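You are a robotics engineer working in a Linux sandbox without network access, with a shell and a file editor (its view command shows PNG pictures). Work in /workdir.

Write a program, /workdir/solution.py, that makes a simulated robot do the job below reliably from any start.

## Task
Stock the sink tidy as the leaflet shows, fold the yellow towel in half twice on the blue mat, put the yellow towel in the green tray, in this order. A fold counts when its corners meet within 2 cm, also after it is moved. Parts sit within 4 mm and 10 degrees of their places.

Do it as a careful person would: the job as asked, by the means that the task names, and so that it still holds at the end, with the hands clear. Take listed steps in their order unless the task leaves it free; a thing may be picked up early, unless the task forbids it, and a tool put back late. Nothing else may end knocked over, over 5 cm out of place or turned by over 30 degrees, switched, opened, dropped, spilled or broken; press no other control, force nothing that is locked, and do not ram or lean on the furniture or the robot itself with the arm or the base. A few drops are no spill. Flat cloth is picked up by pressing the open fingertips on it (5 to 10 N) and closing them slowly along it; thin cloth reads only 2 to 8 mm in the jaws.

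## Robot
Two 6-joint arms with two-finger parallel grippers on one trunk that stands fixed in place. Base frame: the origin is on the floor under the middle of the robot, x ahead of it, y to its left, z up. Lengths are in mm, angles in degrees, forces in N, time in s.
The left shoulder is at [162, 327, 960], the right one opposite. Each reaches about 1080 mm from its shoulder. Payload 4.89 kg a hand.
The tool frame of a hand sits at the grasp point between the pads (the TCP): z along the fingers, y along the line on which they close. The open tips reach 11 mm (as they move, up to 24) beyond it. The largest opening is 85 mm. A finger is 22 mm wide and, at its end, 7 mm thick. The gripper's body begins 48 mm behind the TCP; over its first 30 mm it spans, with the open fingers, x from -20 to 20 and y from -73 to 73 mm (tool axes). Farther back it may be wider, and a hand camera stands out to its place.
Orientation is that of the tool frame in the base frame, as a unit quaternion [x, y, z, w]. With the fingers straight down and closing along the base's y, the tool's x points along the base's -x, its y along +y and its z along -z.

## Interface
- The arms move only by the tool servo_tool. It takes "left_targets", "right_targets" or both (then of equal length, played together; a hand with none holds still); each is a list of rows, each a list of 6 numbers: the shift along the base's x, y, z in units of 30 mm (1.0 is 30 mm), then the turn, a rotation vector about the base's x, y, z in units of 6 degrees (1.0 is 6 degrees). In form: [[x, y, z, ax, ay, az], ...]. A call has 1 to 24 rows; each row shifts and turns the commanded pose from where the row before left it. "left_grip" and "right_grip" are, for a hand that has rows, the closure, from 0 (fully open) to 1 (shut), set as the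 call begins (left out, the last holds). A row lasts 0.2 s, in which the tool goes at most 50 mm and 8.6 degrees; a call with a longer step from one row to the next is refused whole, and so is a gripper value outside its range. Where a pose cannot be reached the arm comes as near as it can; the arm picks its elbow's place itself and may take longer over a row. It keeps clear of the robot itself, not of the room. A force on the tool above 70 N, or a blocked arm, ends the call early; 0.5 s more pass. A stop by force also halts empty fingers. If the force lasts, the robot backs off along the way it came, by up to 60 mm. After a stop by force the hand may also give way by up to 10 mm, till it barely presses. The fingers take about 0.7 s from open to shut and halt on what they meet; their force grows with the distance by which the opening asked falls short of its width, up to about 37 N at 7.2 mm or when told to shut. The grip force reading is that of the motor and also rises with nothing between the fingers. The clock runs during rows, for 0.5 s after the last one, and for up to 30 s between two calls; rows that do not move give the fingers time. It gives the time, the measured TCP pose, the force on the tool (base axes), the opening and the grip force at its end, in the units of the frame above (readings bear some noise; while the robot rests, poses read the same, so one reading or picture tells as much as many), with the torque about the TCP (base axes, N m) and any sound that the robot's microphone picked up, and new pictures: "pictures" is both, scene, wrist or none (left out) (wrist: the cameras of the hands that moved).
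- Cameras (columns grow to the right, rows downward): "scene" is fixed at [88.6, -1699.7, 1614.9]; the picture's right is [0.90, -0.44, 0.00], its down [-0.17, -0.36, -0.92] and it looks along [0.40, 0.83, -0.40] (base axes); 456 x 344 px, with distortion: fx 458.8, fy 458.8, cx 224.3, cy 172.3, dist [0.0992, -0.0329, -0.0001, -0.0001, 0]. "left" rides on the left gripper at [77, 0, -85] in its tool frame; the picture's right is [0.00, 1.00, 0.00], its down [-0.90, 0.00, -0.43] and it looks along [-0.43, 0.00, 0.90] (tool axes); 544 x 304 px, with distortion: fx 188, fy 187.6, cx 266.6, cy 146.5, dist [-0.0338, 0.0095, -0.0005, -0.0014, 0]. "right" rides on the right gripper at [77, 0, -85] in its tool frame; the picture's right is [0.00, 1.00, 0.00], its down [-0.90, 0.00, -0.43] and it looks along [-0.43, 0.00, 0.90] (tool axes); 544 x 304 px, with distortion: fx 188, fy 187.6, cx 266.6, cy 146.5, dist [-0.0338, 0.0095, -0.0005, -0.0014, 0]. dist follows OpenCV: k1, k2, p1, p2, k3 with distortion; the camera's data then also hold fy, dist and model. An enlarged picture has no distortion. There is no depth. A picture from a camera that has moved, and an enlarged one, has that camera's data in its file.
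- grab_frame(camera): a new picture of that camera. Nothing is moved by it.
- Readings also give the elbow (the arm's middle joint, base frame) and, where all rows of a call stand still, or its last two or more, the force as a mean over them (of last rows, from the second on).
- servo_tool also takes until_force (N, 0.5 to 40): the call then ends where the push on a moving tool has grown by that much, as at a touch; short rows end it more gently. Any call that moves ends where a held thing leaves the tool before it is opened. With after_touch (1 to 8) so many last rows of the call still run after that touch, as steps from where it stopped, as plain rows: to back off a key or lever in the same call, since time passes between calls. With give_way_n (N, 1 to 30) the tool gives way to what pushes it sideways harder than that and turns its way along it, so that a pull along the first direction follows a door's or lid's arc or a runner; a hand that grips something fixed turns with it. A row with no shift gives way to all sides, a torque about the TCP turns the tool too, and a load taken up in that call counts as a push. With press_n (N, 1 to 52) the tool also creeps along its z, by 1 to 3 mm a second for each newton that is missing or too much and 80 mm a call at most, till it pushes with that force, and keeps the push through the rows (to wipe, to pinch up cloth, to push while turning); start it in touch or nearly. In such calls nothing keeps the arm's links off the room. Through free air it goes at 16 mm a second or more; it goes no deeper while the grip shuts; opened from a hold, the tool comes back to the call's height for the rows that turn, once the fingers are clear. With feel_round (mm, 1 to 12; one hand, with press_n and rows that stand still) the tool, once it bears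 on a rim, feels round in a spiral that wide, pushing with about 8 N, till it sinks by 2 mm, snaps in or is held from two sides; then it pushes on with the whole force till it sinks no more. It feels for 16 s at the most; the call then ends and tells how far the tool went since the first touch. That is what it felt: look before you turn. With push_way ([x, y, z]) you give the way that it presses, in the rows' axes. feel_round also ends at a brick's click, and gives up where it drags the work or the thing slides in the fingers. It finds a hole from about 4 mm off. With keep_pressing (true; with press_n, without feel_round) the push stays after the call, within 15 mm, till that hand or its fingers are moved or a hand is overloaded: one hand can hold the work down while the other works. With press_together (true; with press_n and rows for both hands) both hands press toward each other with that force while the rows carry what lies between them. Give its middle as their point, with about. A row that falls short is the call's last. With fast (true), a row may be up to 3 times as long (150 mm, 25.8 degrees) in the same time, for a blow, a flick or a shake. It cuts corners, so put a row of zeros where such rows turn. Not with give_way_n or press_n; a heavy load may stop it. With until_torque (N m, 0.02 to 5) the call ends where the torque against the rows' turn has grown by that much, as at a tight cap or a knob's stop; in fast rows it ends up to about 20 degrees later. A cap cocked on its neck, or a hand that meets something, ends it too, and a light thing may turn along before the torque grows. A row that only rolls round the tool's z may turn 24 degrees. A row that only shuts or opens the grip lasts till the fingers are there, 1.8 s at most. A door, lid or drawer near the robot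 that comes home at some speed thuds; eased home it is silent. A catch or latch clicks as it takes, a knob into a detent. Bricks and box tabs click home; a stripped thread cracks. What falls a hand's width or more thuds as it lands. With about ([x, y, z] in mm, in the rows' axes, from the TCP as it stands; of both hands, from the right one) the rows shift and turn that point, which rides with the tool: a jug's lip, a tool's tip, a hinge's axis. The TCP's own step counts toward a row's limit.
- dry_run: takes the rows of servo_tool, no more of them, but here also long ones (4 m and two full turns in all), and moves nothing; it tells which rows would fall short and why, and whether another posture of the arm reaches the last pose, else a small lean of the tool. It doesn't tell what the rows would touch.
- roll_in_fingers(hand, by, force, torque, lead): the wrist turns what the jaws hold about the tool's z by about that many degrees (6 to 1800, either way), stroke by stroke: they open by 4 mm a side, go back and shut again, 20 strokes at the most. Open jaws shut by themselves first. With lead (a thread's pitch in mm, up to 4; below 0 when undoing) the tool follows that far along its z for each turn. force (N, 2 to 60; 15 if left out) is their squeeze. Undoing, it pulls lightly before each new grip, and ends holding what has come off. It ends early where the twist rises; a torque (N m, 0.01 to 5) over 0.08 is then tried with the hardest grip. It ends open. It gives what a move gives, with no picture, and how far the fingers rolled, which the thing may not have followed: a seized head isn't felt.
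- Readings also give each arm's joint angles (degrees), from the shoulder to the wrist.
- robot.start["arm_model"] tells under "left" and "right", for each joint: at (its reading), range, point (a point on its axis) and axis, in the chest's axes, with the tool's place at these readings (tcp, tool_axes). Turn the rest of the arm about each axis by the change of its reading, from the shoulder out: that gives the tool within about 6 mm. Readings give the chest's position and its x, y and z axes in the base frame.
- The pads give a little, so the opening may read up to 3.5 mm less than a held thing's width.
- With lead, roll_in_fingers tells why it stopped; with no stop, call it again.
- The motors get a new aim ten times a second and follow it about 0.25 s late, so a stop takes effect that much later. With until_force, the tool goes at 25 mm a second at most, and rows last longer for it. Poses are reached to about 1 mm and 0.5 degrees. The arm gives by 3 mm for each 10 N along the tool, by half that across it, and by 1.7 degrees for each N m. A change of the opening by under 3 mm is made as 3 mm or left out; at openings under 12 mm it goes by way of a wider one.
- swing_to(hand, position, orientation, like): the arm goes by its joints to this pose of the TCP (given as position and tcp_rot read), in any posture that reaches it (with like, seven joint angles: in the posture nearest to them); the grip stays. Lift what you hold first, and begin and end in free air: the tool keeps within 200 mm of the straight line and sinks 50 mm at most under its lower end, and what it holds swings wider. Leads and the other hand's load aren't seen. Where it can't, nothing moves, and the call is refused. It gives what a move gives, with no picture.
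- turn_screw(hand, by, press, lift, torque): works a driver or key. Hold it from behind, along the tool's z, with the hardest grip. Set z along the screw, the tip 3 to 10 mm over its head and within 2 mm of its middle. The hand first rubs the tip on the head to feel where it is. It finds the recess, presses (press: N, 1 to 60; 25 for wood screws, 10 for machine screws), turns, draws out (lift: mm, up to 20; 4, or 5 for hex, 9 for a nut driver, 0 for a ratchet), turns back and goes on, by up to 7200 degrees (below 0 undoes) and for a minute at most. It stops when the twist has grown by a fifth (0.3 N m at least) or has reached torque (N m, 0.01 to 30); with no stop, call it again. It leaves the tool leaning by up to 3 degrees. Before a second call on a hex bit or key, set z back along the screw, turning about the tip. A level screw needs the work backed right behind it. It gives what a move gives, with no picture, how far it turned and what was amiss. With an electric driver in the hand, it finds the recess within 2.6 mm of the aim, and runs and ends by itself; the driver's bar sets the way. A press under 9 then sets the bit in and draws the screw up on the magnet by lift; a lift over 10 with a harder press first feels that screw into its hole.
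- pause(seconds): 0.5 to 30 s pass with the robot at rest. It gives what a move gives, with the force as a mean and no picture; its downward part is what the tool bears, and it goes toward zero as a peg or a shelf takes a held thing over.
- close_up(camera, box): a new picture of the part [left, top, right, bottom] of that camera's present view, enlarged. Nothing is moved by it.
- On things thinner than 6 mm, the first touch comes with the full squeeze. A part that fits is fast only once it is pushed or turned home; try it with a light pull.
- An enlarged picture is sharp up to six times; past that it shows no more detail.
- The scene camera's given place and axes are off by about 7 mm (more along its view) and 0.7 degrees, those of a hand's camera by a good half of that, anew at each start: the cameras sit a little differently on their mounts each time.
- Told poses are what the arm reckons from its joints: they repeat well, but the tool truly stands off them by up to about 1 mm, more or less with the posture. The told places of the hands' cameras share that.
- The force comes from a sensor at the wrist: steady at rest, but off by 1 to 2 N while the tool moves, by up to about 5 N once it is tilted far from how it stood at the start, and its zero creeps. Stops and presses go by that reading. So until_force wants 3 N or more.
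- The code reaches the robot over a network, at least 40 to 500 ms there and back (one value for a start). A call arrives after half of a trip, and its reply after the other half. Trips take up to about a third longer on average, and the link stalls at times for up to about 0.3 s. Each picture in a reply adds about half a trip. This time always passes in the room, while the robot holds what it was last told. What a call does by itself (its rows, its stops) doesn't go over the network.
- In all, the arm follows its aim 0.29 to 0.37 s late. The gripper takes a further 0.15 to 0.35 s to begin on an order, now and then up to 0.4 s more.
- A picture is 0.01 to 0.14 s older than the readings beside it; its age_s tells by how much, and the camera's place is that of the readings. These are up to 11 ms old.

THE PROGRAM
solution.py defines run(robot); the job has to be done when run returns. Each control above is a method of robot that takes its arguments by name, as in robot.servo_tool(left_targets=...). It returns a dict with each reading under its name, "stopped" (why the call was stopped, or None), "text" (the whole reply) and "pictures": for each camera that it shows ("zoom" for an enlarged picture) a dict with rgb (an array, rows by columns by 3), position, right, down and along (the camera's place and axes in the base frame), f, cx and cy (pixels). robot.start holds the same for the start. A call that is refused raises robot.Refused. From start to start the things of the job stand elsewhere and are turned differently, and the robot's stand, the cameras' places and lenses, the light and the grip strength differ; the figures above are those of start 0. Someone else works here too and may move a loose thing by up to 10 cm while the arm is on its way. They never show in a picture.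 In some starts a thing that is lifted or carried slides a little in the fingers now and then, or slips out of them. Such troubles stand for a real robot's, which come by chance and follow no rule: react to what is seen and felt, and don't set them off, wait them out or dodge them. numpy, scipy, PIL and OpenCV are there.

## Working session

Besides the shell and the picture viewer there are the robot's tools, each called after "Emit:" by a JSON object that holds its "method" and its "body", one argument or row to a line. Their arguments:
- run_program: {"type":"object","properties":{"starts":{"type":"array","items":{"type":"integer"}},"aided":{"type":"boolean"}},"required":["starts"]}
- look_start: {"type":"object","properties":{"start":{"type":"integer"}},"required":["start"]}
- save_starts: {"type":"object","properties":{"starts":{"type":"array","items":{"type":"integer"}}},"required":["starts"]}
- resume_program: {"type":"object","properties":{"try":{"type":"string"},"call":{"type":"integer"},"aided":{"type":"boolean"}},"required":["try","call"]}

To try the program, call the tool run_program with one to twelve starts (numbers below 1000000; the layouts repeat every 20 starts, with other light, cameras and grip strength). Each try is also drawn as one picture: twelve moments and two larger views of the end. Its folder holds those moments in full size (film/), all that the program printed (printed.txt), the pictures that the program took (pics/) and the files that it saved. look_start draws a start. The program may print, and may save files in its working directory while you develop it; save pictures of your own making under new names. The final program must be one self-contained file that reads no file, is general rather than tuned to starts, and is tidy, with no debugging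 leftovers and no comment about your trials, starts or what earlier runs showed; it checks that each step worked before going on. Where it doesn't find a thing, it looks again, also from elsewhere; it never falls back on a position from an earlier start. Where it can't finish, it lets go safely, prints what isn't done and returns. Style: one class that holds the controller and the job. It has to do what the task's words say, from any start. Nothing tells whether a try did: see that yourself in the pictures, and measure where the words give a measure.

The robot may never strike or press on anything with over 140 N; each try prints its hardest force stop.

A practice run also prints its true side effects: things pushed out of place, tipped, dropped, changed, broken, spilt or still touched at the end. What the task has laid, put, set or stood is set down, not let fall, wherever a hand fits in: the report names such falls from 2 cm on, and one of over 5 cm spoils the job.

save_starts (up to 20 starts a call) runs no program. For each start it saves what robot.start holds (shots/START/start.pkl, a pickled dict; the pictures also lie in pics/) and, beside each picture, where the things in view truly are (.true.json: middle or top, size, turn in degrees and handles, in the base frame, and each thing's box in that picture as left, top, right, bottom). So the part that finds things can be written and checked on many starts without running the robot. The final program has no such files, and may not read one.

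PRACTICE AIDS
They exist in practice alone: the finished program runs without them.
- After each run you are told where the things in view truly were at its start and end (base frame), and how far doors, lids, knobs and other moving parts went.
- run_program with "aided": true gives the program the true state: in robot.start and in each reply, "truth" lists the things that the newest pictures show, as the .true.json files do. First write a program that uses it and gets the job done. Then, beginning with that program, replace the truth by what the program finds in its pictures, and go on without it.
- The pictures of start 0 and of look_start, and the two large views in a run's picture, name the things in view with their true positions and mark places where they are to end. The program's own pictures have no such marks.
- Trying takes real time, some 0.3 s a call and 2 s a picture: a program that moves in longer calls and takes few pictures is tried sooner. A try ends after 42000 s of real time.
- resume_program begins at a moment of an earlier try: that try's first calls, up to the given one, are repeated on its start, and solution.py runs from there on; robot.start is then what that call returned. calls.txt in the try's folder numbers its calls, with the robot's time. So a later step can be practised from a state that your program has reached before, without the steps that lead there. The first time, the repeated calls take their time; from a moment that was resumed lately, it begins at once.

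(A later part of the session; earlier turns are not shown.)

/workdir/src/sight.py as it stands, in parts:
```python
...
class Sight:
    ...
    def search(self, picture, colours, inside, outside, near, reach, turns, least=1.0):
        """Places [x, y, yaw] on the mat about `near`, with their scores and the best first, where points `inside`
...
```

```bash
cd /workdir && cat src/sight.py
```

```text
import itertools
import cv2
from motion import *

# Colours as the hand cameras show them; several for one name cover shade and glare.
COLOURS = {
    "mat": [(105, 122, 130), (110, 140, 165), (62, 72, 72), (200, 220, 232)],
    "brown": [(108, 63, 43), (48, 27, 19), (165, 100, 72), (130, 92, 80)],
    "white": [(165, 146, 122), (95, 85, 72), (190, 184, 175), (205, 187, 160)],
    "wood": [(180, 128, 74), (120, 82, 46), (240, 190, 125)],
    "yellow": [(185, 145, 28), (110, 82, 10), (250, 222, 75)],
    "green": [(58, 115, 52), (28, 52, 18), (100, 150, 95)],
    "moss": [(56, 79, 59), (32, 46, 35), (100, 125, 100)],
    "blue": [(50, 75, 115), (28, 36, 55)],
    "pink": [(240, 150, 128), (165, 92, 78), (254, 195, 172), (225, 180, 168), (250, 208, 186)],
    "glare": [(254, 246, 224), (254, 228, 205), (245, 242, 235)],
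    "black": [(34, 30, 28), (58, 56, 56)],
}
# The parts in the leaflet's order: colours, the ratio of width to length if it is a block, the profile
# (height, radius or half length), the height of the fingertips and the width in the grip, its socket's
# place along the tidy and rim height, and by how much rounded edges make the socket seem too near.
PARTS = {
    "bottle": (("green",), None, [(2, 22), (38, 22), (68, 22), (86, 22), (104, 11), (120, 11), (120, 3), (128, 3)], 62, 44, 109.6, 37, 0.8),
    "brush": (("wood",), None, [(0, 24.5), (22, 24.5), (23.5, 26), (30, 25), (33, 11), (43, 13), (49, 16.5), (61, 16)], 19, 49, 46.3, 21, 0.4),
    "stopper": (("black",), None, [(1, 15.5), (10, 18), (10, 7), (32, 7)], 18, 14, -12.1, 21, 0.6),
    "block": (("moss",), 2 / 3, [(0, 24), (34, 24), (42, 24)], 14.5, 48, -64.0, 22, 2.1),
    "soap": (("pink", "glare"), 1 / 2, [(2, 23.5), (38, 23.5)], 19, 48, -115.0, 22, 1.2),
}
FINGER = (77, 70, 63)
FOOT = TABLE + 4
SEAT = FOOT + 7


class Sight:
    @staticmethod
    def project(picture, points):
        """The pixels at which a picture shows points."""
        seen = (np.asarray(points, float) - picture["position"]) @ np.c_[picture["right"], picture["down"], picture["along"]]
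        depth = np.maximum(seen[..., 2], 1.0)
        x, y = seen[..., 0] / depth, seen[..., 1] / depth
        if picture.get("dist") is not None:
            k1, k2, p1, p2, k3 = picture["dist"]
            r2 = np.minimum(x * x + y * y, 4.0)
            gain = 1 + r2 * (k1 + r2 * (k2 + r2 * k3))
            x, y = x * gain + 2 * p1 * x * y + p2 * (r2 + 2 * x * x), y * gain + p1 * (r2 + 2 * y * y) + 2 * p2 * x * y
        return np.stack([picture["f"] * x + picture["cx"], picture.get("fy", picture["f"]) * y + picture["cy"]], -1)

    @staticmethod
    def sample(image, pixels, border=cv2.BORDER_CONSTANT):
        """An image's values at an array (rows, columns, 2) of pixels."""
        return cv2.remap(image, np.clip(pixels, -9999, 9999).astype(np.float32), None, cv2.INTER_LINEAR, borderMode=border)

    @staticmethod
    def lines(*strokes, pitch=2.0):
        """Points along strokes (lists of corners), and the stroke's direction at each."""
        points, ways = [], []
        for stroke in strokes:
            stroke = np.asarray(stroke, float)
            for a, b in zip(stroke, stroke[1:]):
                length = max(np.linalg.norm(b - a), 1e-6)
                count = max(1, round(length / pitch))
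                points += list(a + np.outer((np.arange(count) + 0.5) / count, b - a))
                ways += [(b - a) / length] * count
        return np.array(points), np.array(ways)

    @staticmethod
    def placed(points, places):
        """A thing's own points in the base frame, for each of its places [x, y, yaw]."""
        places = np.atleast_2d(places)
        c, s = np.cos(np.radians(places[:, 2:3])), np.sin(np.radians(places[:, 2:3]))
        x, y, z = np.asarray(points, float).T
        return np.stack([places[:, :1] + c * x - s * y, places[:, 1:2] + s * x + c * y, 0 * c + z], -1)

    def contrast(self, picture, outline, put, tries, blur):
        """How well an outline (points, directions) lies on a picture's edges, seen with a blur of so many mm.
        put(points, tries) places the points for each row of parameters."""
        points, ways = outline
        pixels = self.project(picture, put(points, tries))
        middle = tries[[len(tries) // 2]]
        along = self.project(picture, put(points + ways, middle))[0] - self.project(picture, put(points, middle))[0]
        lengths = np.maximum(np.linalg.norm(along, axis=1), 1e-6)
        reach = max(1.0, blur * np.median(lengths))
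        normals = reach * along[:, ::-1] * [1, -1] / lengths[:, None]
        soft = cv2.GaussianBlur(np.log(picture["rgb"].astype(np.float32) + 12), (0, 0), max(0.8, reach / 2))
        a, b = (self.sample(soft, pixels + side * normals, cv2.BORDER_REPLICATE) for side in (1, -1))
        return ((np.sqrt(np.linalg.norm(a - b, axis=-1) + 0.03) - 0.33) * self.sample(picture["clear"], pixels)).mean(1)

    def snap(self, picture, outline, put, start, spans):
        """The parameters within about `spans` of `start` that lay an outline best on the edges, and its contrast."""
        steps = [np.linspace(-span, span, 7) if span else [0.0] for span in spans]
        grid = np.stack(np.meshgrid(*steps), -1).reshape(-1, len(spans))
        best = np.array(start, float)
        for shrink in 0.5 ** np.arange(int(np.log2(spans[0] / 0.2)) + 1):
            tries = best + grid * shrink
            scores = self.contrast(picture, outline, put, tries, spans[0] * shrink / 4)
            best = tries[np.argmax(scores)]
        return best, scores.max()

    def calibrate(self, hand):
        """Finds how the camera sits off its given place by where it shows the pads of the open fingers."""
        rot, tcp = self.tool(hand)
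        inner = self.state[hand + "_finger_gap"] / 2 + 0.2
        strokes = []
        for y, thick in ((inner, 6.15), (-inner, -6.15)):
            strokes += [[(-11.35, y, -22), (-11.35, y, 4)], [(-5, y, 10.8), (5, y, 10.8)],
                        [(11.35, y + thick, -22), (11.35, y + thick, 4)]]
            strokes += [[(10, y + 0.25 * thick, 8.15), (10, y + 0.85 * thick, 8.15)]] * 5
        outline = self.lines(*strokes, pitch=1.0)
        picture = self.look(hand, rot.apply([(15, 58, 20), (15, -58, 20), (0, 0, -45)]) + tcp, raw=True)

        def put(points, tries):
            seen = rot.apply(points) + tcp - picture["position"] - rot.apply(tries[:, :3])[:, None]
            return picture["position"] + seen - np.radians(tries[:, 3, None, None]) * np.cross(picture["along"], seen)

        roughs = [self.snap(picture, outline, put, np.zeros(4), (span, span, span, 0))[0] for span in (3, 6, 11)]
        fits = [self.snap(picture, outline, put, rough, (2, 2, 2, 1)) for rough in roughs]
        self.mounts[hand] = max(self.mounts[hand], *fits, key=lambda mount: mount[1] - np.linalg.norm(mount[0]) / 200)

    def tool(self, hand):
        return Rot.from_quat(self.state[hand + "_tcp_rot"]), np.array(self.state[hand + "_position"])

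    def look(self, hand, points=None, raw=False):
        """A picture of that hand's camera, enlarged to show the points, with the camera's true place."""
        rot, tcp = self.tool(hand)
        if points is None:
            picture = self.robot.grab_frame(camera=hand)["pictures"][hand]
        else:
            lens = self.robot.start["pictures"][hand]
            then = Rot.from_quat(self.robot.start[hand + "_tcp_rot"]) * rot.inv()
            pixels = self.project(lens, then.apply(np.asarray(points) - tcp) + self.robot.start[hand + "_position"])
            limit = lens["rgb"].shape[1::-1]
            low = np.clip(pixels.min(0) - 4, 0, np.subtract(limit, 30))
            high = np.clip(pixels.max(0) + 4, low + 30, limit)
            picture = self.robot.close_up(camera=hand, box=[int(v) for v in (*low, *high)])["pictures"]["zoom"]
        mount = np.zeros(4) if raw else self.mounts[hand][0]
        roll = Rot.from_rotvec(np.multiply(picture["along"], mount[3]), degrees=True)
        picture = dict(picture, position=picture["position"] + rot.apply(mount[:3]), hand=hand,
                       right=roll.apply(picture["right"]), down=roll.apply(picture["down"]),
                       clear=np.ones(picture["rgb"].shape[:2], np.float32))
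        half = self.state[hand + "_finger_gap"] / 2
        tip = TIP + 1 - 13 * (half / 42.5) ** 2
        finger = [(12, half - 1, half + 8, tip), (14, half - 1, half + 19, tip - 12), (22, half - 1, half + 45, -45)]
        for side, levels in () if raw else ((1, finger), (-1, finger), (1, [(25, -85, 85, -38), (25, -85, 85, -65)])):
            corners = [(i * x, side * y, z) for x, *ys, z in levels for y in ys for i in (1, -1)]
            self.hide(picture, rot.apply(corners) + tcp)
        return picture

    def hide(self, picture, corners):
        """Marks the part of a picture that a body with these corners covers."""
        cv2.fillConvexPoly(picture["clear"], cv2.convexHull(self.project(picture, corners).astype(np.int32)), 0.0)

    @staticmethod
    def shares(rgb):
        """For each colour's name, how surely each pixel has it."""
        def features(colour):
            level = np.log(np.asarray(colour, np.float32) + 10)
            return np.stack([1.5 * (level[..., 0] - level[..., 1]), level[..., 2] - level[..., 1], 0.25 * level.mean(-1)], -1)

        seen = features(cv2.GaussianBlur(rgb, (0, 0), 0.8))
        off = np.array([np.min([((seen - features(c)) ** 2).sum(-1) for c in shades], 0) for shades in COLOURS.values()])
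        weights = np.exp(-(off - off.min(0)) / 0.008)
        return dict(zip(COLOURS, (weights / weights.sum(0)).astype(np.float32)))

    def tint(self, picture, names):
        if "shares" not in picture:
            picture["shares"] = self.shares(picture["rgb"] * self.gains[picture["hand"]])
        return picture["clear"] * sum(picture["shares"][name] for name in names)

    def balance(self, picture):
        """Takes a camera's colour cast from how it shows the open fingers, and then more finely from the mat."""
        def match(colour, pixels, most):
            gains = colour / np.median(pixels.reshape(-1, 3) + 0.1, 0)
            self.gains[picture["hand"]] = np.clip(gains / gains.mean(), 1 - most, 1 + most).astype(np.float32)
            picture.pop("shares", None)

        if picture["hand"] not in self.gains:
            rot, tcp = self.tool(picture["hand"])
            pads = [rot.apply([(11.4, side * 45.7, z) for z in range(-20, 5)]) + tcp for side in (1, -1)]
            match(FINGER, self.sample(picture["rgb"], self.project(picture, pads)), 0.035)
        mat = picture["rgb"][self.tint(picture, ["mat"]) > 0.8]
        if len(mat) > 5000:
            match(COLOURS["mat"][0], mat, 0.08)

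    @staticmethod
    def ring(z, radius, ratio=None, middle=0.0):
        """The corners of a level circle, or of a rectangle that lies across the x axis."""
        if ratio:
            return np.array([(middle + i * ratio * radius, j * radius, z) for i, j in ((1, 1), (1, -1), (-1, -1), (-1, 1), (1, 1))])
        angles = np.linspace(0, 2 * np.pi, 25)
        return np.c_[middle + radius * np.cos(angles), radius * np.sin(angles), z + 0 * angles]

    def search(self, picture, colours, inside, outside, near, reach, turns, least=1.0):
        """Places [x, y, yaw] on the mat about `near`, with their scores and the best first, where points `inside`
        show the colours and those `outside` don't. The share `least` of them should be in view."""
        layers = np.dstack([cv2.GaussianBlur(self.tint(picture, colours), (0, 0), 1.5), picture["clear"]])
        steps = np.arange(-reach, reach + 1, 4.0)
        tries = near + np.stack(np.meshgrid(steps, steps, turns), -1).reshape(-1, 3)
        tries = tries[(np.abs((tries[:, :2] - self.origin) @ np.c_[self.back, self.aside] - (205, 0)) < (215, 490)).all(1)]
        a, b = (np.vstack([self.sample(layers, self.project(picture, self.placed(points, some))).mean(1)
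                           for some in np.array_split(tries, len(turns))]) for points in (inside, outside))
        scores = a[:, 0] / np.maximum(a[:, 1], least) - b[:, 0] / np.maximum(b[:, 1], 0.2)
        while True:
            best = tries[np.argmax(scores)]
            yield best, scores.max()
            scores[np.linalg.norm((tries - best)[:, :2], axis=1) < 7 + reach / 10] = -1

    def part_outline(self, name, place, eye, foot):
        """Those edges of a part that are seen from `eye`, in the part's own frame."""
        ratio, profile = PARTS[name][1:3]
        eye = Rot.from_euler("z", -place[2], degrees=True).apply(eye - [*place[:2], 0])
        strokes = [self.ring(foot + z, r, ratio) for z, r in profile]
        if ratio:
            strokes += list(np.stack(strokes, 1)[:4])
        else:
            across = self.unit([eye[1], -eye[0], 0])
            strokes += [[side * r * across + [0, 0, foot + z] for z, r in profile] for side in (1, -1)]
        points, ways = self.lines(*strokes, pitch=2.5)
        rays = points + np.linspace(0.004, 0.6, 120)[:, None, None] * (eye - points)
        x, y, z = np.abs(rays).transpose(2, 0, 1)
        out = np.maximum(x / ratio, y) if ratio else np.hypot(x, y)
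        seen = (out > np.interp(z - foot, *np.transpose(profile), right=-1) - 0.3).all(0)
        if foot == SEAT:
            seen &= ~((z < FOOT + PARTS[name][6]) & (out > max(r for _, r in profile) + 1)).any(0)
        return points[seen], ways[seen]

    def find_part(self, picture, name, near, reach, foot=FOOT):
        """The place [x, y, yaw] of an upright part, or None."""
        colours, ratio, profile = PARTS[name][:3]
        wide = max(r for _, r in profile)
        top = max(z for z, r in profile if r == wide)
        levels = (12, 78) if name == "bottle" else (top,)
        inside = np.vstack([self.ring(foot + z, wide * k, ratio)[:-1:1 if ratio else 3] for z in levels for k in (0.5, 0.85)])
        outside = self.lines(self.ring(foot + top, wide + 9, ratio), pitch=6)[0][::1 if ratio else 2]
        toward = (picture["position"][:2] - near[:2]) @ np.c_[self.heading(near[2]), self.heading(near[2] + 90)]
        outside[outside[:, :2] @ toward > 0, 2] = foot
        turns = np.arange(-80, 91, 10) if ratio and reach > 20 else [0]
        fits = []
        for place, score in itertools.islice(self.search(picture, colours, inside, outside, near, reach, turns), 4):
            for span in (8, 2):
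                outline = self.part_outline(name, place, picture["position"], foot)
                place, contrast = self.snap(picture, outline, self.placed, place, (span, span, 1.5 * span if ratio else 0))
            fits.append((score + 2 * contrast, place))
        merit, place = max(fits, key=lambda fit: fit[0])
        self.merit, self.pl = merit, place  # dev
        return place if merit > 0.7 else None

    def tidy_outline(self):
        strokes = [self.ring(FOOT + 5, 34, 141 / 34)]
        for _, ratio, profile, _, _, middle, rim, _ in PARTS.values():
            wide = max(r for _, r in profile)
            for extra in (1.4, 4.7):
                strokes.append(self.ring(FOOT + rim, wide + extra, ratio and (wide * ratio + extra) / (wide + extra), middle))
        return self.lines(*strokes, pitch=3)

    def find_tidy(self, picture, near):
        """The place [x, y, yaw] of the tidy, with its x towards the bottle's socket, or None."""
        inside = np.array([(x, y, FOOT + 5) for x in np.linspace(-132, 132, 12) for y in (-28, 28)])
        outside = self.lines(self.ring(FOOT + 5, 42, 3.55), pitch=24)[0]
        place, score = next(self.search(picture, ("white", "glare"), inside, outside, near, 150, np.arange(-88, 90, 4), 0.8))
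        outline = self.tidy_outline()
        along, across, turn = (a.reshape(-1, 1) for a in np.meshgrid(np.arange(-110, 111, 2), np.arange(-6, 7, 2), [-1.5, 0, 1.5]))
        shifts = np.c_[along * self.heading(place[2]) + across * self.heading(place[2] + 90), turn]
        fits = []
        for flip in (0, 180):
            tries = place + shifts + [0, 0, flip]
            rough = tries[np.argmax(self.contrast(picture, outline, self.placed, tries, 1.2))]
            fits.append(self.snap(picture, outline, self.placed, rough, (3, 3, 1.5)))
        place, contrast = max(fits, key=lambda fit: fit[1])
        return place if score > 0.3 and contrast > 0.15 else None

    def view(self, hand, spot, height, yaw, gap=85.0):
        """Points a hand's camera at a spot on the table, with the fingertips about so high above it."""
        leans = np.arange(-24.0, 60, 4)[:, None] * self.unit(np.subtract(spot[:2], [60, 420 * SIDE[hand]]))
        poses = np.c_[np.tile([*spot[:2], TABLE + height, yaw], (len(leans), 1)), leans]
        rots = self.rotation(poses)
        eye, ray = rots.apply([77, 0, -109]), rots.apply([-0.258, 0, 0.966])
        poses[:, :2] -= eye[:, :2] + ray[:, :2] * ((height + eye[:, 2]) / np.maximum(-ray[:, 2], 0.3))[:, None]
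        free, slack = self.room(hand, poses, gap)
        other = np.tile(self.where(OTHER[hand]), (len(poses), 1))
        apart = self.apart(*((poses, other) if hand == "left" else (other, poses)), gap)
        cost = np.degrees(np.arccos(-ray[:, 2])) + np.linalg.norm(leans, axis=1)
        cost += 4 * np.maximum(0, 20 - np.min([free, slack, apart], 0))
        self.travel(hand, poses[np.argmin(cost)], gap)

    def survey(self):
        """Looks over the table from high up and maps its colours. Finds the mat and the two trays on it."""
        cell, corner = 4.0, np.array([100.0, -1100.0])
        grid = np.dstack([*np.meshgrid(np.arange(330) * cell + corner[0], np.arange(520) * cell + corner[1]),
                          np.full((520, 330), TABLE)])
        names = (["mat"], ["green", "moss"], ["brown", "pink"])
        total, weight = np.zeros((*grid.shape[:2], len(names) + 1)), np.zeros((*grid.shape[:2], 1))
        self.move({hand: [np.r_[self.where(hand)[:2], 1120, self.where(hand)[3:]]] for hand in HANDS}, gap=85)
        for count, (x, y, lean) in enumerate(((530, -50, -10), (660, -50, 18), (640, 200, 10), (640, -300, 10))):
            self.move({hand: [self.pose((x, y + 250 * SIDE[hand]), 1130, 0, (lean, 0))] for hand in HANDS}, rest=1)
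            for hand in HANDS:
                if count == 0:
                    self.calibrate(hand)
                picture = self.look(hand)
                self.balance(picture)
                layers = np.dstack([self.tint(picture, colours) for colours in names] + [picture["rgb"].mean(-1, np.float32)])
                pixels = self.project(picture, grid)
                share = (self.sample(picture["clear"], pixels) / np.linalg.norm((grid - picture["position"]) / 500, axis=-1) ** 4)[..., None]
                seen = self.sample(layers, pixels)
                seen[..., 1] = np.minimum(seen[..., 1], self.sample(layers, self.project(picture, grid + 26 * UP))[..., 1])
                total += share * seen
                weight += share
            mat, green, brown, light = np.moveaxis(total / np.maximum(weight, 1e-9), -1, 0)
            box = self.patch(self.within_mat(mat > 0.5, grid), grid, 1500, join=True)
            if count == 0 or box is None:
                continue
            middle, angle, (long, wide) = box
            along, across = self.heading(angle), self.heading(angle + 90)
            u, v = (grid[..., :2] - middle) @ along, (grid[..., :2] - middle) @ across
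            on_mat = (np.abs(u) < long / 2 + 10) & (np.abs(v) < wide / 2 + 10)
            trays = [self.patch(cv2.dilate(colour * on_mat, np.ones((2, 2))) > 0.5, grid, 500) for colour in (green, brown)]
            if all(trays):
                break
        else:
            raise Trouble("the mat with its two trays was not found")
        beyond = [light[(np.abs(u) < long / 2) & (np.abs(side * v - wide / 2 - 130) < 80) & (weight[..., 0] > 0)] for side in (1, -1)]
        side = middle @ across if abs(middle @ across) > 400 else np.median(beyond[0]) - np.median(beyond[1])
        self.back = across * np.sign(side)
        self.aside = np.array([-self.back[1], self.back[0]])
        self.origin = middle - self.back * wide / 2
        for k, (depth, height) in enumerate(((425, 60), (450, 120), (480, 190), (510, 270))):
            self.blocks[k] = (self.origin + self.back * (depth + 150), self.bearing(self.back), (300, 1200), TABLE + height)
        self.blocks["green tray"] = (*trays[0], TABLE + 28)
        self.blocks["brown tray"] = (*trays[1], TABLE + 12)

    def within_mat(self, mask, grid):
        """That part of a map's mask which a frame of the mat's size holds most of."""
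        edges, best = np.arange(-1800, 1800, 4.0), np.zeros_like(mask)
        for angle in range(180):
            inside = mask
            for way, size in ((self.heading(angle + 90), 488), (self.heading(angle), 980)):
                run = grid[..., :2] @ way
                start = edges[np.convolve(np.histogram(run[inside], edges)[0], np.ones(size // 4), "valid").argmax()]
                inside = inside & (run >= start) & (run < start + size)
            best = inside if inside.sum() > best.sum() else best
        return best

    @staticmethod
    def patch(mask, grid, least, join=False):
        """The rectangle (middle, direction, size) round a map's largest patch, or round all that are large."""
        mask = cv2.morphologyEx(mask.astype(np.uint8), cv2.MORPH_OPEN, np.ones((3, 3)))
        _, labels, stats, _ = cv2.connectedComponentsWithStats(mask)
        areas = np.r_[0, stats[1:, cv2.CC_STAT_AREA]]
        if areas.max() < least:
            return None
        chosen = areas >= (areas.max() / 20 if join else areas.max())
        middle, size, angle = cv2.minAreaRect(grid[chosen[labels]][:, :2].astype(np.float32))
        return np.array(middle), angle + 90 * (size[1] > size[0]), (max(size), min(size))
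```

```bash
cd /workdir && ls runs | tail -14; for s in 365 368; do echo == $s; grep -E 'CORN|TIP|PINCH|TAUT|FAIL|LANE|BRINK' runs/065_start$s/log.txt | cut -c1-260; ls runs/065_start$s | tail -22 | tr '\n' ' '; done
```

```text
064_start355
064_start358
065_start362
065_start363
065_start364
065_start365
065_start366
065_start368
065_start371
065_start372
065_start373
065_start375
065_start378
065_start379
== 365
LANE [761, -204]
BRINK [621.0, -204.8] [618.6, -204.8] -0.3 0.24
CORN spread_out [(1.7, 'c1', 6, 1, [-198, -110]), (0.48, 'c0', 47, 2, [-99, -8]), (-0.45, 'c0', 6, 2, [-61, 19])] c2 [295, -76, 26]
TIP straddle l ([166, 2], -8, 37) [(0, [-1, -1, 2])]
CORN best [(1.78, 'c1', 3, 1, [-199, -108]), (0.67, 'c1', 62, 1, [-105, -14])] c2 [295, -76, 27]
PINCH (1, 38) {'r': ([312, -13, 0], [167, -1, -5], 1.1)} t 200.9 call 109
TAUT 0 [-0.0, -0.1] [(0, [8, 0, -3]), (1, [-202, -3, 220])]
FAIL Trouble('not the short edge') Traceback (most recent call last):
017_seatedl.pkl 018_takel.pkl 019_putl.pkl 020_seatedl.pkl 021_takel.pkl 022_putl.pkl 023_seatedl.pkl 024_calibratel.pkl 025_find_brinkl.pkl 026_spread_outl.pkl 027_spread_outl.pkl 028_straddlel.pkl 029_take_firstr.pkl 030_taut.png 031_end.png calls.txt film film.png log.txt pics printed.txt solution.py == 368
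LANE [762, -134]
BRINK [621.6, -132.9] [620.8, -132.9] 0.2 0.29
CORN spread_out [(1.75, 'c1', 2, 1, [-199, -109]), (0.45, 'c3', 111, 0, [54, 146]), (0.39, 'c2', 44, 26, [106, 198])] c2 [292, -51, 26]
TIP straddle l ([165, 28], -11, 42) [(0, [-2, 0, 2])]
CORN best [(1.79, 'c1', 2, 1, [-199, -109]), (0.81, 'c1', 66, 1, [-105, -16]), (-0.55, 'c2', 28, 27, [1, 83])] c2 [292, -51, 27]
PINCH (1, 38) {'r': ([312, 15, 2], [175, 4, -5], 1.7)} t 161.3 call 112
TAUT 302 [-0.4, -0.0] [(0, [8, -1, -1]), (0, [-306, 11, 19])]
FAIL Trouble('not the short edge') Traceback (most recent call last):
017_seatedl.pkl 018_takel.pkl 019_putl.pkl 020_seatedl.pkl 021_takel.pkl 022_putl.pkl 023_seatedl.pkl 024_calibratel.pkl 025_find_brinkl.pkl 026_spread_outl.pkl 027_spread_outl.pkl 028_straddlel.pkl 029_take_firstr.pkl 030_taut.png 031_end.png calls.txt film film.png log.txt pics printed.txt solution.py 
```

```bash
cd /workdir && cat dev5.py | head -70; cat tmp/pk.py; cat tmp/fin.py; cat build.py
```

```text
"""logging harness: uses truth only for printing"""
import sys; sys.path[:0]=['/workdir','/workdir/src']
from tidy import *
import pickle,traceback
I=lambda a: np.round(a).astype(int).tolist()
R1=lambda a: np.round(a,1).tolist()
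NM=dict(zip(PARTS,('small dish soap bottle','wooden palm brush','black sink stopper','blue scouring block','pink soap bar')))
class Spy:
    def __init__(s,robot,job): s.r=robot; s.job=job; s.start=robot.start; s.Refused=robot.Refused
    def __getattr__(s,k):
        def f(**a):
            r=getattr(s.r,k)(**a); s.job.calls+=1
            for t in r.get('truth') or []: s.job.T[t['name']]=t
            if r.get('truth') is not None and r.get('pictures'): s.job.truth=r['truth']
            if k=='servo_tool' and (r['stopped'] or 'feel_round' in a or 'sound' in r['text'] or 'reach' in r['text']):
                s.job.say('   !',r['t'],(r['stopped'] or '')[:70],[l[:200] for l in r['text'].split('\n') if not l.startswith(('left_','right_','t:','chest','left joints','right joints','stopped'))][:4])
            return r
        return f
class Log:
    def setup(s,robot):
        s.calls=0; s.T={}; s.k=0; s.truth=None; s.log=open('log.txt','w'); s.robot=Spy(robot,s); s.state=dict(robot.start); s.blocks={}; s.parts={}; s.homes={}; s.mounts={h:(np.zeros(4),-1) for h in HANDS}; s.gains={}
    def say(s,*a): print(*a,file=s.log,flush=True)
    def look(s,hand,points=None,raw=False):
        p=super().look(hand,points,raw); s.k+=1; who=sys._getframe(1).f_code.co_name
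        f=sys._getframe(1)
        while who in('close_look','look_down','find_outlines','<listcomp>','find_tip','sight_ends','find_end','lies_at','<dictcomp>'): f=f.f_back; who=f.f_code.co_name
        name=f'{s.k:03d}_{who}{hand[0]}'; p['name']=name
        pickle.dump({'pic':p,'state':{k:v for k,v in s.state.items() if k not in('pictures','arm_model')},'truth':s.truth,'me':{k:v for k,v in vars(s).items() if k in('back','aside','origin','blocks','tidy','parts','lane','gains','mounts')}},open(name+'.pkl','wb'))
        s.say(' pic',name,'call',s.calls); return p
    def move(s,ways,step=46,gap=None,**k):
        P=s.spread(ways,step); n=len(next(iter(P.values()))); g=gap if gap is not None else 30
        w=[(h[0],I([x.min() for x in s.room(h,P[h],g)])) for h in P]; ap=s.apart(*[P[h] if h in P else np.repeat(s.where(h)[None],n,0) for h in HANDS],g).min()
        r=super().move(ways,step,gap,**k); e=R1([np.linalg.norm((s.where(h)-ways[h][-1])[:3]) for h in ways])
        s.say('  mv',sys._getframe(1).f_code.co_name,s.state['t'],{h[0]:I(ways[h][-1]) for h in ways},w,'ap',round(ap),'err',e,'gap',[s.state[h+'_finger_gap'] for h in HANDS],(r or '')[:40])
        return r
    def err(s,name,place,add=0):
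        t=s.T.get(name)
        if t is None or place is None: return place if place is None else I(place)
        d=place[:2]-t['centre'][:2]; a=s.heading(s.T['white sink tidy']['yaw']+90) if 'white sink tidy' in s.T else np.array([1,0])
        return R1([d@a,d@[-a[1],a[0]],(place[2]-t['yaw']-90+90)%180-90])
    def find_part(s,picture,name,near,reach,foot=FOOT):
        r=super().find_part(picture,name,near,reach,foot); s.say('   part',name,s.err(NM[name],r),'merit',round(float(s.merit),2)); return r
    def find_tidy(s,*a):
        r=super().find_tidy(*a); s.say('   tidy',s.err('white sink tidy',r),'score',round(float(s.ct),2)); return r
    def see_socket(s,name,picture):
        try: super().see_socket(name,picture)
        finally:
            t=s.T.get('white sink tidy'); a=s.heading(t['yaw']+90); d=s.socket(name)[:2]-t['centre'][:2]
            s.say('   socket',name,R1([d@a-PARTS[name][5],d@[-a[1],a[0]],(s.tidy[2]-t['yaw'])%180-90]),round(float(s.ct),2))
    def survey(s):
        super().survey(); s.say('survey back',np.round(s.back,3),'origin',I(s.origin),{k:(I(v[0]),round(v[1]),I(v[2])) for k,v in s.blocks.items() if isinstance(k,str)},'')
    def take(s,name,hand):
        r=super().take(name,hand); s.say('TOOK',name,r,s.state[hand+'_finger_gap'],s.state[hand+'_grasp_force']); return r
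    def jaws(s,hands,gap,rows=1):
        super().jaws(hands,gap,rows); s.say('  jaws',gap,[(s.state[h+'_finger_gap'],s.state[h+'_grasp_force']) for h in hands])
    def bias(s):
        s.nb=getattr(s,'nb',0)+1; b=3*s.heading(s.nb*100); s.say('BIAS',R1(b)); return np.r_[b,0,0,0,0]
    def seated(s,name,hand):
        r=super().seated(name,hand); t=s.T.get(NM[name]); w=s.T.get('white sink tidy')
        if t and w:
            a=s.heading(w['yaw']+90); d=np.array(t['centre'][:2])-w['centre'][:2]; s.say('SEATED',name,r,R1([d@a-PARTS[name][5],d@[-a[1],a[0]]]),t['foot_top_z'],t['tilt'],'t',s.state['t'])
        return r
    def snap(s,*a):
        r=super().snap(*a); s.ct=r[1]; return r
    def calibrate(s,hand):
        super().calibrate(hand); s.say('   mount',hand,R1(s.mounts[hand][0]),round(float(s.mounts[hand][1]),2),round(float(s.ct),2))
# pk.py cols height glob... : montage of pkl/png pictures (wrist pictures turned upright)
import sys,cv2,glob,pickle,numpy as np
cols,h=int(sys.argv[1]),int(sys.argv[2]); T=[]; w=int(h*1.5)
for g in sys.argv[3:]:
    for f in sorted(glob.glob('/workdir/runs/'+g)):
        im=cv2.imread(f) if f.endswith('png') else pickle.load(open(f,'rb'))['pic']['rgb'][::-1,::-1,::-1]
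        k=min(w/im.shape[1],h/im.shape[0]); im=cv2.resize(im,(int(im.shape[1]*k),int(im.shape[0]*k)),interpolation=cv2.INTER_AREA)
        im=np.pad(im,((0,h-im.shape[0]),(0,w-im.shape[1]),(0,0))).copy(); p=f.split('/')
        cv2.putText(im,p[3].replace('_start','/')+' '+p[-1][:-4],(3,12),0,.42,(255,255,255),1); T.append(im)
T+=[0*T[0]]*(-len(T)%cols); cv2.imwrite('/workdir/tmp/m.png',np.vstack([np.hstack(T[i:i+cols]) for i in range(0,len(T),cols)]))
import sys,re,ast,glob,numpy as np
for d in sorted(glob.glob(f'/workdir/runs/{sys.argv[1]}_start*')):
    L=open(d+'/log.txt').read().split('\n'); k=max([i for i,l in enumerate(L) if l.startswith('TAIL')],default=None)
    print('==',d[-3:],[l[:70] for l in L if l.startswith('FAIL')])
    if k is None: continue
    for l in L[k:]:
        m=re.match(r'(SHEET \w+|PEEK end|SHOT \w+) (\[\[.*?\]\])(.*)',l)
        if not m: continue
        C=np.array(ast.literal_eval(m[2])); D=np.linalg.norm(C[:,None]-C,axis=2)
        if m[1].startswith('SHOT'): print('   shot',re.sub(r"\('[lr]', ",'(',m[3]).split(' t ')[0])
        elif D[0,1]>200: print('   half c0',C[0].tolist(),'c3-c0',(C[3]-C[0]).tolist(),'c1',C[1].tolist(),'c2-c1',(C[2]-C[1]).tolist())
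        else: print('  ','end ' if 'end' in m[1] else 'quar','c1',C[1].tolist(),'c2,c3,c0',[(C[i]-C[1]).tolist() for i in (2,3,0)],'spread',round(D.max()))
"""merges src/*.py into one self-contained file: python3 build.py OUT"""
import re,sys
head,body=[],[]
for name in ('job','motion','sight','tidy','cloth'):
    s=open(f'/workdir/src/{name}.py').read()
    s=re.sub(r'class Trouble\(Exception\):\n.*?\n\n\n','',s,flags=re.S)
    s=re.sub(r'^(import|from) .*\n','',s,flags=re.M)
    s=re.sub(r'^.*  # dev\n','',s,flags=re.M)
    top,rest=re.split(r'^class \w+:\n',s,flags=re.M)
    head.append(top.strip('\n'))
    title={'motion':'Moving the arms','sight':'Seeing','tidy':'The sink tidy','cloth':'The towel'}.get(name)
    body.append((f'    # ---- {title}\n\n' if title else '')+rest.strip('\n'))
out='import itertools\n\nimport cv2\nimport numpy as np\nfrom scipy.spatial.transform import Rotation as Rot\n\n'
out+='\n\n'.join(h for h in head if h)+'\n\n\nclass Job:\n'+'\n\n'.join(body)+'\n\n\ndef run(robot):\n    Job(robot).work()\n'
open(sys.argv[1],'w').write(out.replace('Trouble','RuntimeError'))
```

```bash
cd /workdir && python3 tmp/pk.py 3 300 '065_start365/029*' '065_start365/030*' '065_start365/031*' '065_start368/029*' '065_start368/030*' '065_start368/031*'; for s in 365 368; do echo == $s; awk '/pic 029/{f=1} f' runs/065_start$s/log.txt | cut -c1-230 | head -32; done
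```

```text
== 365
 pic 029_take_firstr call 100
CORN best [(1.78, 'c1', 3, 1, [-199, -108]), (0.67, 'c1', 62, 1, [-105, -14])] c2 [295, -76, 27]
  mv travel 186.8 {'r': [934, -204, 791, 167, 0, -1]} [('r', [52, 14])] ap 43 err [1.2] gap [38.1, 38.3] 
  mv pinch 188.6 {'r': [934, -204, 759, 167, 0, -1]} [('r', [37, 19])] ap 31 err [0.2] gap [38.1, 38.3] 
  mv pinch 190.1 {'r': [934, -204, 741, 167, 0, -1]} [('r', [34, 20])] ap 27 err [0.6] gap [38.1, 38.3] 
   press 191.9 [[-0.6, 1.6, 39.2, 10.4, 0.8]]
   press 193.5 [[-0.6, 1.8, 38.9, 10.3, 0.3]]
   press 195.4 [[0.3, 2.1, 28.1, 9.4, 0.5]]
   press 197.6 [[1.1, 3.0, 15.9, 8.6, 0.2]]
   press 199.3 [[1.3, 5.6, 1.6, 9.8, 0.2]]
  mv pinch 200.9 {'r': [932, -220, 745, 167, -1, -6]} [('r', [35, 20])] ap 29 err [4.2] gap [38.1, 1.1] 
PINCH (1, 38) {'r': ([312, -13, 0], [167, -1, -5], 1.1)} t 200.9 call 109
  jaws 0 [(1.9, 24.9)]
   ! 206.9 stopped in row 14 (right hand): the held thing left the tool; the comm []
  mv follow 209.0 {'l': [894, -94, 1160, -45, 34, -21], 'r': [893, -319, 1160, 90, 12, 1]} [('l', [55, 20]), ('r', [36, 12])] ap 22 err [0.8, 0.4] gap [1.9, 0.0] 
  mv stretch 213.6 {'l': [895, -16, 1161, -45, 34, -21]} [('l', [275, 20])] ap 182 err [0.9] gap [1.9, 0.0] 
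PEEK taut [[268, 195, 417], [320, 95, 209], [299, 108, 0], [292, 220, 102]] 0.11
TAUT 0 [-0.0, -0.1] [(0, [8, 0, -3]), (1, [-202, -3, 220])]
FAIL Trouble('not the short edge') Traceback (most recent call last):
  File "solution.py", line 18, in run
    j.fold_towel()
    ~~~~~~~~~~~~^^
  File "/workdir/src/cloth.py", line 666, in fold_towel
    self.spread_out()
    ~~~~~~~~~~~~~~~^^
  File "/workdir/src/cloth.py", line 367, in spread_out
    raise Trouble("not the short edge")
motion.Trouble: not the short edge

PEEK end [[268, 195, 417], [320, 95, 209], [298, 108, 0], [291, 221, 102]] 0.11
== 368
 pic 029_take_firstr call 103
CORN best [(1.79, 'c1', 2, 1, [-199, -109]), (0.81, 'c1', 66, 1, [-105, -16]), (-0.55, 'c2', 28, 27, [1, 83])] c2 [292, -51, 27]
  mv travel 149.9 {'r': [933, -101, 792, 175, 4, -2]} [('r', [63, 6])] ap 38 err [0.8] gap [38.1, 38.1] 
  mv pinch 151.4 {'r': [933, -101, 760, 175, 4, -2]} [('r', [47, 7])] ap 33 err [0.4] gap [38.1, 38.1] 
  mv pinch 152.5 {'r': [933, -101, 742, 175, 4, -2]} [('r', [44, 9])] ap 26 err [0.5] gap [38.1, 38.1] 
   press 153.8 [[0.4, 1.3, 39.1, 11.3, 0.6]]
   press 155.2 [[0.4, 1.7, 38.8, 9.8, 0.1]]
   press 156.8 [[1.5, 2.2, 27.2, 9.5, -0.4]]
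   press 158.7 [[1.8, 2.1, 17.7, 9.8, -0.5]]
   press 160.0 [[2.4, 4.6, 2.4, 10.3, -0.7]]
  mv pinch 161.3 {'r': [933, -117, 746, 175, 4, -5]} [('r', [44, 12])] ap 26 err [3.8] gap [38.1, 1.7] 
PINCH (1, 38) {'r': ([312, 15, 2], [175, 4, -5], 1.7)} t 161.3 call 112
  jaws 0 [(2.0, 22.1)]
   ! 164.2 stopped in row 4 (right hand): the held thing left the tool; the comma []
  mv follow 168.6 {'l': [895, -20, 1160, -45, 28, -15], 'r': [896, -245, 1160, 90, 16, 3]} [('l', [54, 18]), ('r', [44, 12])] ap 25 err [0.4, 1.3] gap [2.0, 0.7] 
  mv stretch 172.9 {'l': [895, 58, 1160, -45, 28, -15]} [('l', [276, 19])] ap 175 err [0.7] gap [2.0, 0.7] 
PEEK taut [[270, 195, 416], [250, 195, 193], [334, 136, 0], [269, 204, 96]] 0.11
TAUT 302 [-0.4, -0.0] [(0, [8, -1, -1]), (0, [-306, 11, 19])]
FAIL Trouble('not the short edge') Traceback (most recent call last):
  File "solution.py", line 18, in run
    j.fold_towel()
    ~~~~~~~~~~~~^^
  File "/workdir/src/cloth.py", line 666, in fold_towel
    self.spread_out()
    ~~~~~~~~~~~~~~~^^
  File "/workdir/src/cloth.py", line 367, in spread_out
    raise Trouble("not the short edge")
motion.Trouble: not the short edge

PEEK end [[270, 195, 416], [250, 195, 193], [334, 136, 0], [270, 204, 95]] 0.11
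```

View /workdir/tmp/m.png

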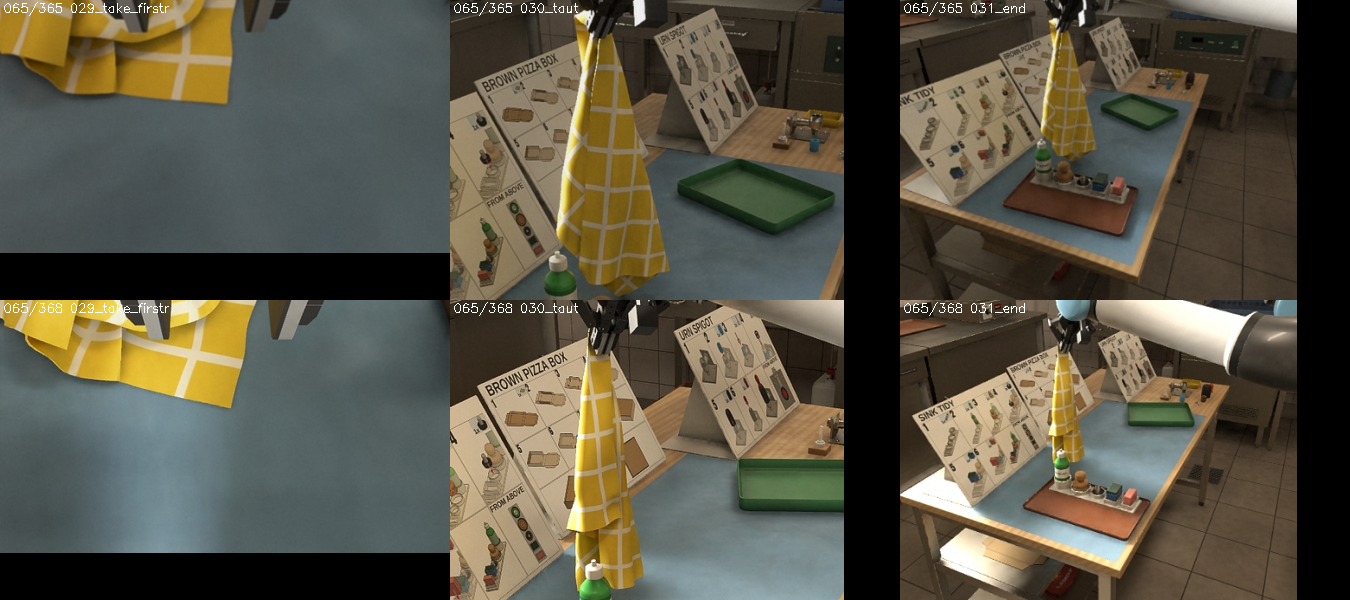

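```bash
cd /workdir && for d in runs/06[0345]_start*; do echo -n "${d:5} "; python3 - $d <<'E'
import sys,re
L=open(sys.argv[1]+'/log.txt').read().split('\n')
k=[i for i,l in enumerate(L) if l.startswith('PINCH (1, 38)')]
if not k: print(); sys.exit()
k=k[0]
pr=[re.search(r'\[\[(.*)\]\]',l)[1] for l in L[k-8:k] if l.startswith('   press')]
fol=[re.search(r'gap (\[.*?\])',l)[1] for l in L[k:k+8] if ' mv follow' in l][:1]
sh=[re.search(r'gap (\[.*?\])',l)[1] for l in L if ' mv shove' in l][:1]
print(re.search(r'\{(.*)\}',L[k])[1][4:],'|',' | '.join(p.split(', ')[2]+' '+p.split(', ')[4] for p in pr[-4:]),fol,sh,'LEFT' if any('left the tool' in l for l in L[k:k+6]) else '')
E
done
```

```text
060_start260  ([322, 19, 3], [176, 8, -6], 2.4) | 38.5 0.1 | 25.2 0.8 | 15.7 0.4 | 2.4 0.7 ['[1.8, 2.4]'] [] 
060_start261  ([309, -5, 1], [174, 3, -6], 2.4) | 38.0 0.1 | 27.6 0.4 | 16.0 -0.2 | 2.4 0.0 ['[2.0, 2.0]'] ['[28.0, 0.0]'] 
060_start262  ([318, -8, 4], [175, 8, -6], 2.3) | 38.3 -0.8 | 25.7 0.8 | 15.8 0.8 | 7.3 0.8 ['[2.0, 2.3]'] ['[28.4, 0.0]'] 
060_start263  ([312, -8, 2], [71, 8, 5], 2.3) | 38.0 0.2 | 27.5 0.7 | 15.1 0.7 | 2.3 0.8 ['[2.0, 2.0]'] [] 
060_start265  ([308, -12, 1], [165, -1, -5], 1.6) | 38.9 0.3 | 27.2 0.3 | 14.8 0.8 | 1.6 -0.5 ['[1.6, 1.6]'] [] 
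060_start266  ([315, -3, 2], [71, 7, 6], 2.3) | 38.0 -0.2 | 25.2 0.8 | 15.6 -0.6 | 2.3 0.1 ['[2.1, 2.1]'] ['[0.0, 28.3]'] 
060_start267  ([318, -12, 2], [174, 7, -7], 2.4) | 38.1 -0.1 | 27.9 0.8 | 15.9 0.8 | 6.0 0.8 ['[2.1, 2.4]'] [] 
060_start271  ([314, 1, 1], [175, 4, -5], 4.0) | 39.2 -0.2 | 28.5 0.3 | 15.2 -1.2 | 4.5 -1.2 ['[1.9, 2.4]'] [] 
060_start273  ([319, -13, 1], [175, 8, -6], 2.2) | 38.9 0.3 | 27.4 0.3 | 15.2 0.8 | 2.2 0.8 ['[1.9, 1.9]'] [] 
060_start275 
060_start276  ([444, 35, 2], [163, 10, -9], 2.4) | 38.8 0.3 | 28.0 0.5 | 16.4 0.3 | 2.4 0.8 ['[1.8, 2.4]'] [] 
060_start278  ([312, -14, 1], [70, 7, 6], 2.4) | 38.8 0.1 | 27.2 -0.2 | 15.6 0.1 | 2.4 0.4 ['[2.4, 2.0]'] ['[0.0, 28.4]'] 
063_start320  ([316, 20, 2], [175, 7, -5], 5.6) | 38.8 0.1 | 27.2 0.6 | 15.6 -0.3 | 6.0 0.8 ['[2.0, 2.0]'] ['[27.6, 0.0]'] 
063_start322  ([312, -12, 1], [175, 3, -6], 2.3) | 38.9 0.3 | 27.2 0.8 | 15.1 0.7 | 5.9 0.8 ['[1.6, 2.3]'] ['[28.4, 0.0]'] 
063_start323  ([295, 5, 2], [70, 6, 6], 2.9) | 38.5 -0.1 | 26.5 0.8 | 15.1 0.8 | 2.9 0.8 ['[2.9, 2.1]'] [] 
063_start324  ([315, 13, 1], [171, 3, -6], 2.5) | 38.5 0.3 | 25.6 0.8 | 16.6 0.8 | 2.5 0.8 ['[2.2, 2.5]'] ['[27.7, 0.0]'] 
063_start325  ([311, -7, 0], [165, -1, -5], 0.8) | 38.8 0.1 | 28.1 0.8 | 14.1 0.8 | 3.4 0.8 [] ['[27.7, 0.0]'] 
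063_start326  ([313, 10, 2], [71, 7, 6], 2.0) | 38.8 -0.3 | 27.6 0.5 | 14.0 0.8 | 2.0 0.8 ['[2.0, 2.0]'] ['[28.0, 0.0]'] 
063_start328  ([316, 13, 2], [174, 7, -6], 2.0) | 38.8 0.1 | 27.2 0.6 | 15.2 0.3 | 2.0 0.8 ['[2.0, 2.0]'] ['[28.0, 0.0]'] 
063_start329  ([315, 17, 2], [177, 8, -5], 2.4) | 38.8 -0.2 | 28.0 -0.2 | 16.0 0.5 | 2.4 0.8 ['[2.0, 2.4]'] ['[28.0, 0.0]'] 
063_start331  ([310, 10, 2], [174, 4, -6], 2.0) | 38.4 -0.0 | 25.6 -0.2 | 15.6 -0.7 | 8.1 -1.2 ['[1.6, 1.6]'] [] 
063_start333  ([316, -9, 1], [175, 8, -6], 2.0) | 38.8 -0.1 | 27.2 0.3 | 15.9 -0.6 | 3.2 -0.3 ['[2.0, 2.0]'] ['[27.6, 0.0]'] 
063_start335  ([321, -17, 3], [176, 16, -6], 2.0) | 38.1 -0.2 | 27.5 0.2 | 16.3 0.1 | 2.0 -1.1 ['[1.5, 1.5]'] ['[28.4, 0.0]'] 
063_start338  ([311, 5, 2], [71, 7, 6], 2.5) | 38.0 0.1 | 28.0 -0.1 | 16.0 0.4 | 2.5 -0.7 ['[2.0, 2.0]'] ['[27.5, 0.0]'] 
064_start340  ([312, 20, 1], [174, 3, -7], 2.4) | 39.2 0.0 | 25.6 0.8 | 15.9 0.8 | 2.4 0.8 ['[1.6, 2.4]'] [] 
064_start341  ([312, 3, 1], [175, 4, -5], 4.3) | 39.1 0.1 | 26.4 0.8 | 13.6 0.1 | 5.2 0.7 ['[2.0, 2.0]'] [] 
064_start343  ([313, 3, 2], [70, 7, 6], 2.8) | 38.4 -0.2 | 25.2 -0.1 | 16.0 0.8 | 2.8 0.8 ['[2.8, 2.0]'] [] 
064_start345  ([309, -7, 1], [166, -1, -6], 2.2) | 38.5 0.1 | 25.9 0.8 | 15.2 0.8 | 4.1 0.8 ['[1.9, 2.2]'] [] 
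064_start346  ([315, 13, 2], [72, 7, 6], 2.8) | 38.4 -0.3 | 25.6 0.5 | 16.0 0.8 | 2.8 0.8 ['[2.8, 2.0]'] [] 
064_start347  ([311, 1, 2], [175, 4, -6], 2.2) | 38.9 0.2 | 27.4 0.8 | 15.5 0.3 | 2.2 0.8 ['[1.5, 1.9]'] [] 
064_start350  ([314, 3, 0], [169, 3, -6], 2.4) | 38.4 -0.1 | 25.2 0.7 | 15.6 0.4 | 2.8 0.3 ['[2.0, 2.4]'] [] 
064_start351  ([317, 7, 2], [176, 8, -6], 1.9) | 38.8 0.1 | 27.6 0.8 | 14.9 0.3 | 1.9 0.8 ['[1.6, 1.9]'] [] 
064_start353  ([316, -19, 2], [174, 8, -6], 2.5) | 38.4 0.3 | 26.4 0.6 | 14.9 -1.1 | 2.5 -0.4 ['[2.5, 2.5]'] [] 
064_start354  ([322, 71, 4], [176, 16, -6], 2.4) | 38.7 -0.1 | 27.5 0.1 | 14.7 0.8 | 2.4 0.8 ['[1.6, 1.9]'] ['[28.0, 0.0]'] 
064_start355  ([322, -15, 3], [176, 16, -6], 2.4) | 38.8 0.2 | 27.5 -0.0 | 16.0 -0.3 | 2.4 0.8 ['[1.7, 2.0]'] [] 
064_start358  ([311, 4, 2], [71, 7, 6], 1.9) | 39.2 -0.0 | 26.3 0.3 | 14.1 0.8 | 1.9 0.8 ['[1.9, 1.9]'] [] 
065_start362  ([317, -30, 2], [174, 8, -6], 2.4) | 38.5 -0.2 | 25.3 0.7 | 15.6 -0.1 | 6.8 0.8 ['[2.0, 2.4]'] ['[27.5, 0.0]'] 
065_start363  ([315, 3, 2], [71, 7, 6], 2.4) | 39.2 -0.3 | 28.4 0.2 | 15.6 0.5 | 2.4 0.8 ['[2.4, 2.0]'] ['[28.0, 0.0]'] 
065_start364  ([311, 8, 0], [169, 3, -6], 2.5) | 38.4 -0.3 | 26.0 0.3 | 16.5 0.8 | 2.5 0.8 ['[2.0, 2.5]'] ['[28.3, 0.0]'] 
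065_start365  ([312, -13, 0], [167, -1, -5], 1.1) | 38.9 0.3 | 28.1 0.5 | 15.9 0.2 | 1.6 0.2 ['[1.9, 0.0]'] [] LEFT
065_start366  ([314, 1, 2], [71, 6, 6], 1.9) | 38.4 -0.2 | 25.5 -0.9 | 16.3 0.8 | 1.9 0.8 ['[1.9, 1.9]'] ['[27.7, 0.0]'] 
065_start368  ([312, 15, 2], [175, 4, -5], 1.7) | 38.8 0.1 | 27.2 -0.4 | 17.7 -0.5 | 2.4 -0.7 ['[2.0, 0.7]'] [] LEFT
065_start371  ([311, 2, 2], [174, 3, -6], 2.3) | 38.5 0.2 | 28.1 0.1 | 16.4 -0.2 | 5.7 0.3 ['[2.1, 2.3]'] ['[27.6, 0.0]'] 
065_start372  ([312, 8, 3], [176, 8, -6], 6.4) | 38.4 -0.2 | 25.2 0.7 | 15.1 -0.3 | 7.3 0.4 ['[2.0, 2.0]'] ['[28.3, 0.0]'] 
065_start373  ([313, -17, 2], [175, 4, -6], 2.4) | 38.3 0.2 | 25.1 0.8 | 15.9 0.8 | 7.6 0.8 ['[1.9, 2.4]'] ['[28.1, 0.0]'] 
065_start375  ([320, -36, 3], [176, 16, -6], 2.4) | 38.7 -0.2 | 27.6 0.6 | 14.1 0.8 | 2.4 0.8 ['[2.1, 2.1]'] [] 
065_start378  ([314, -10, 2], [70, 7, 6], 2.5) | 38.9 0.3 | 27.4 0.4 | 14.8 -0.6 | 2.5 0.8 ['[2.2, 2.2]'] ['[28.1, 0.0]'] 
065_start379  ([322, 60, 2], [175, 16, -7], 2.9) | 39.0 0.1 | 25.0 0.5 | 15.4 -0.1 | 3.2 0.5 ['[1.9, 2.6]'] ['[28.5, 0.0]'] 
```

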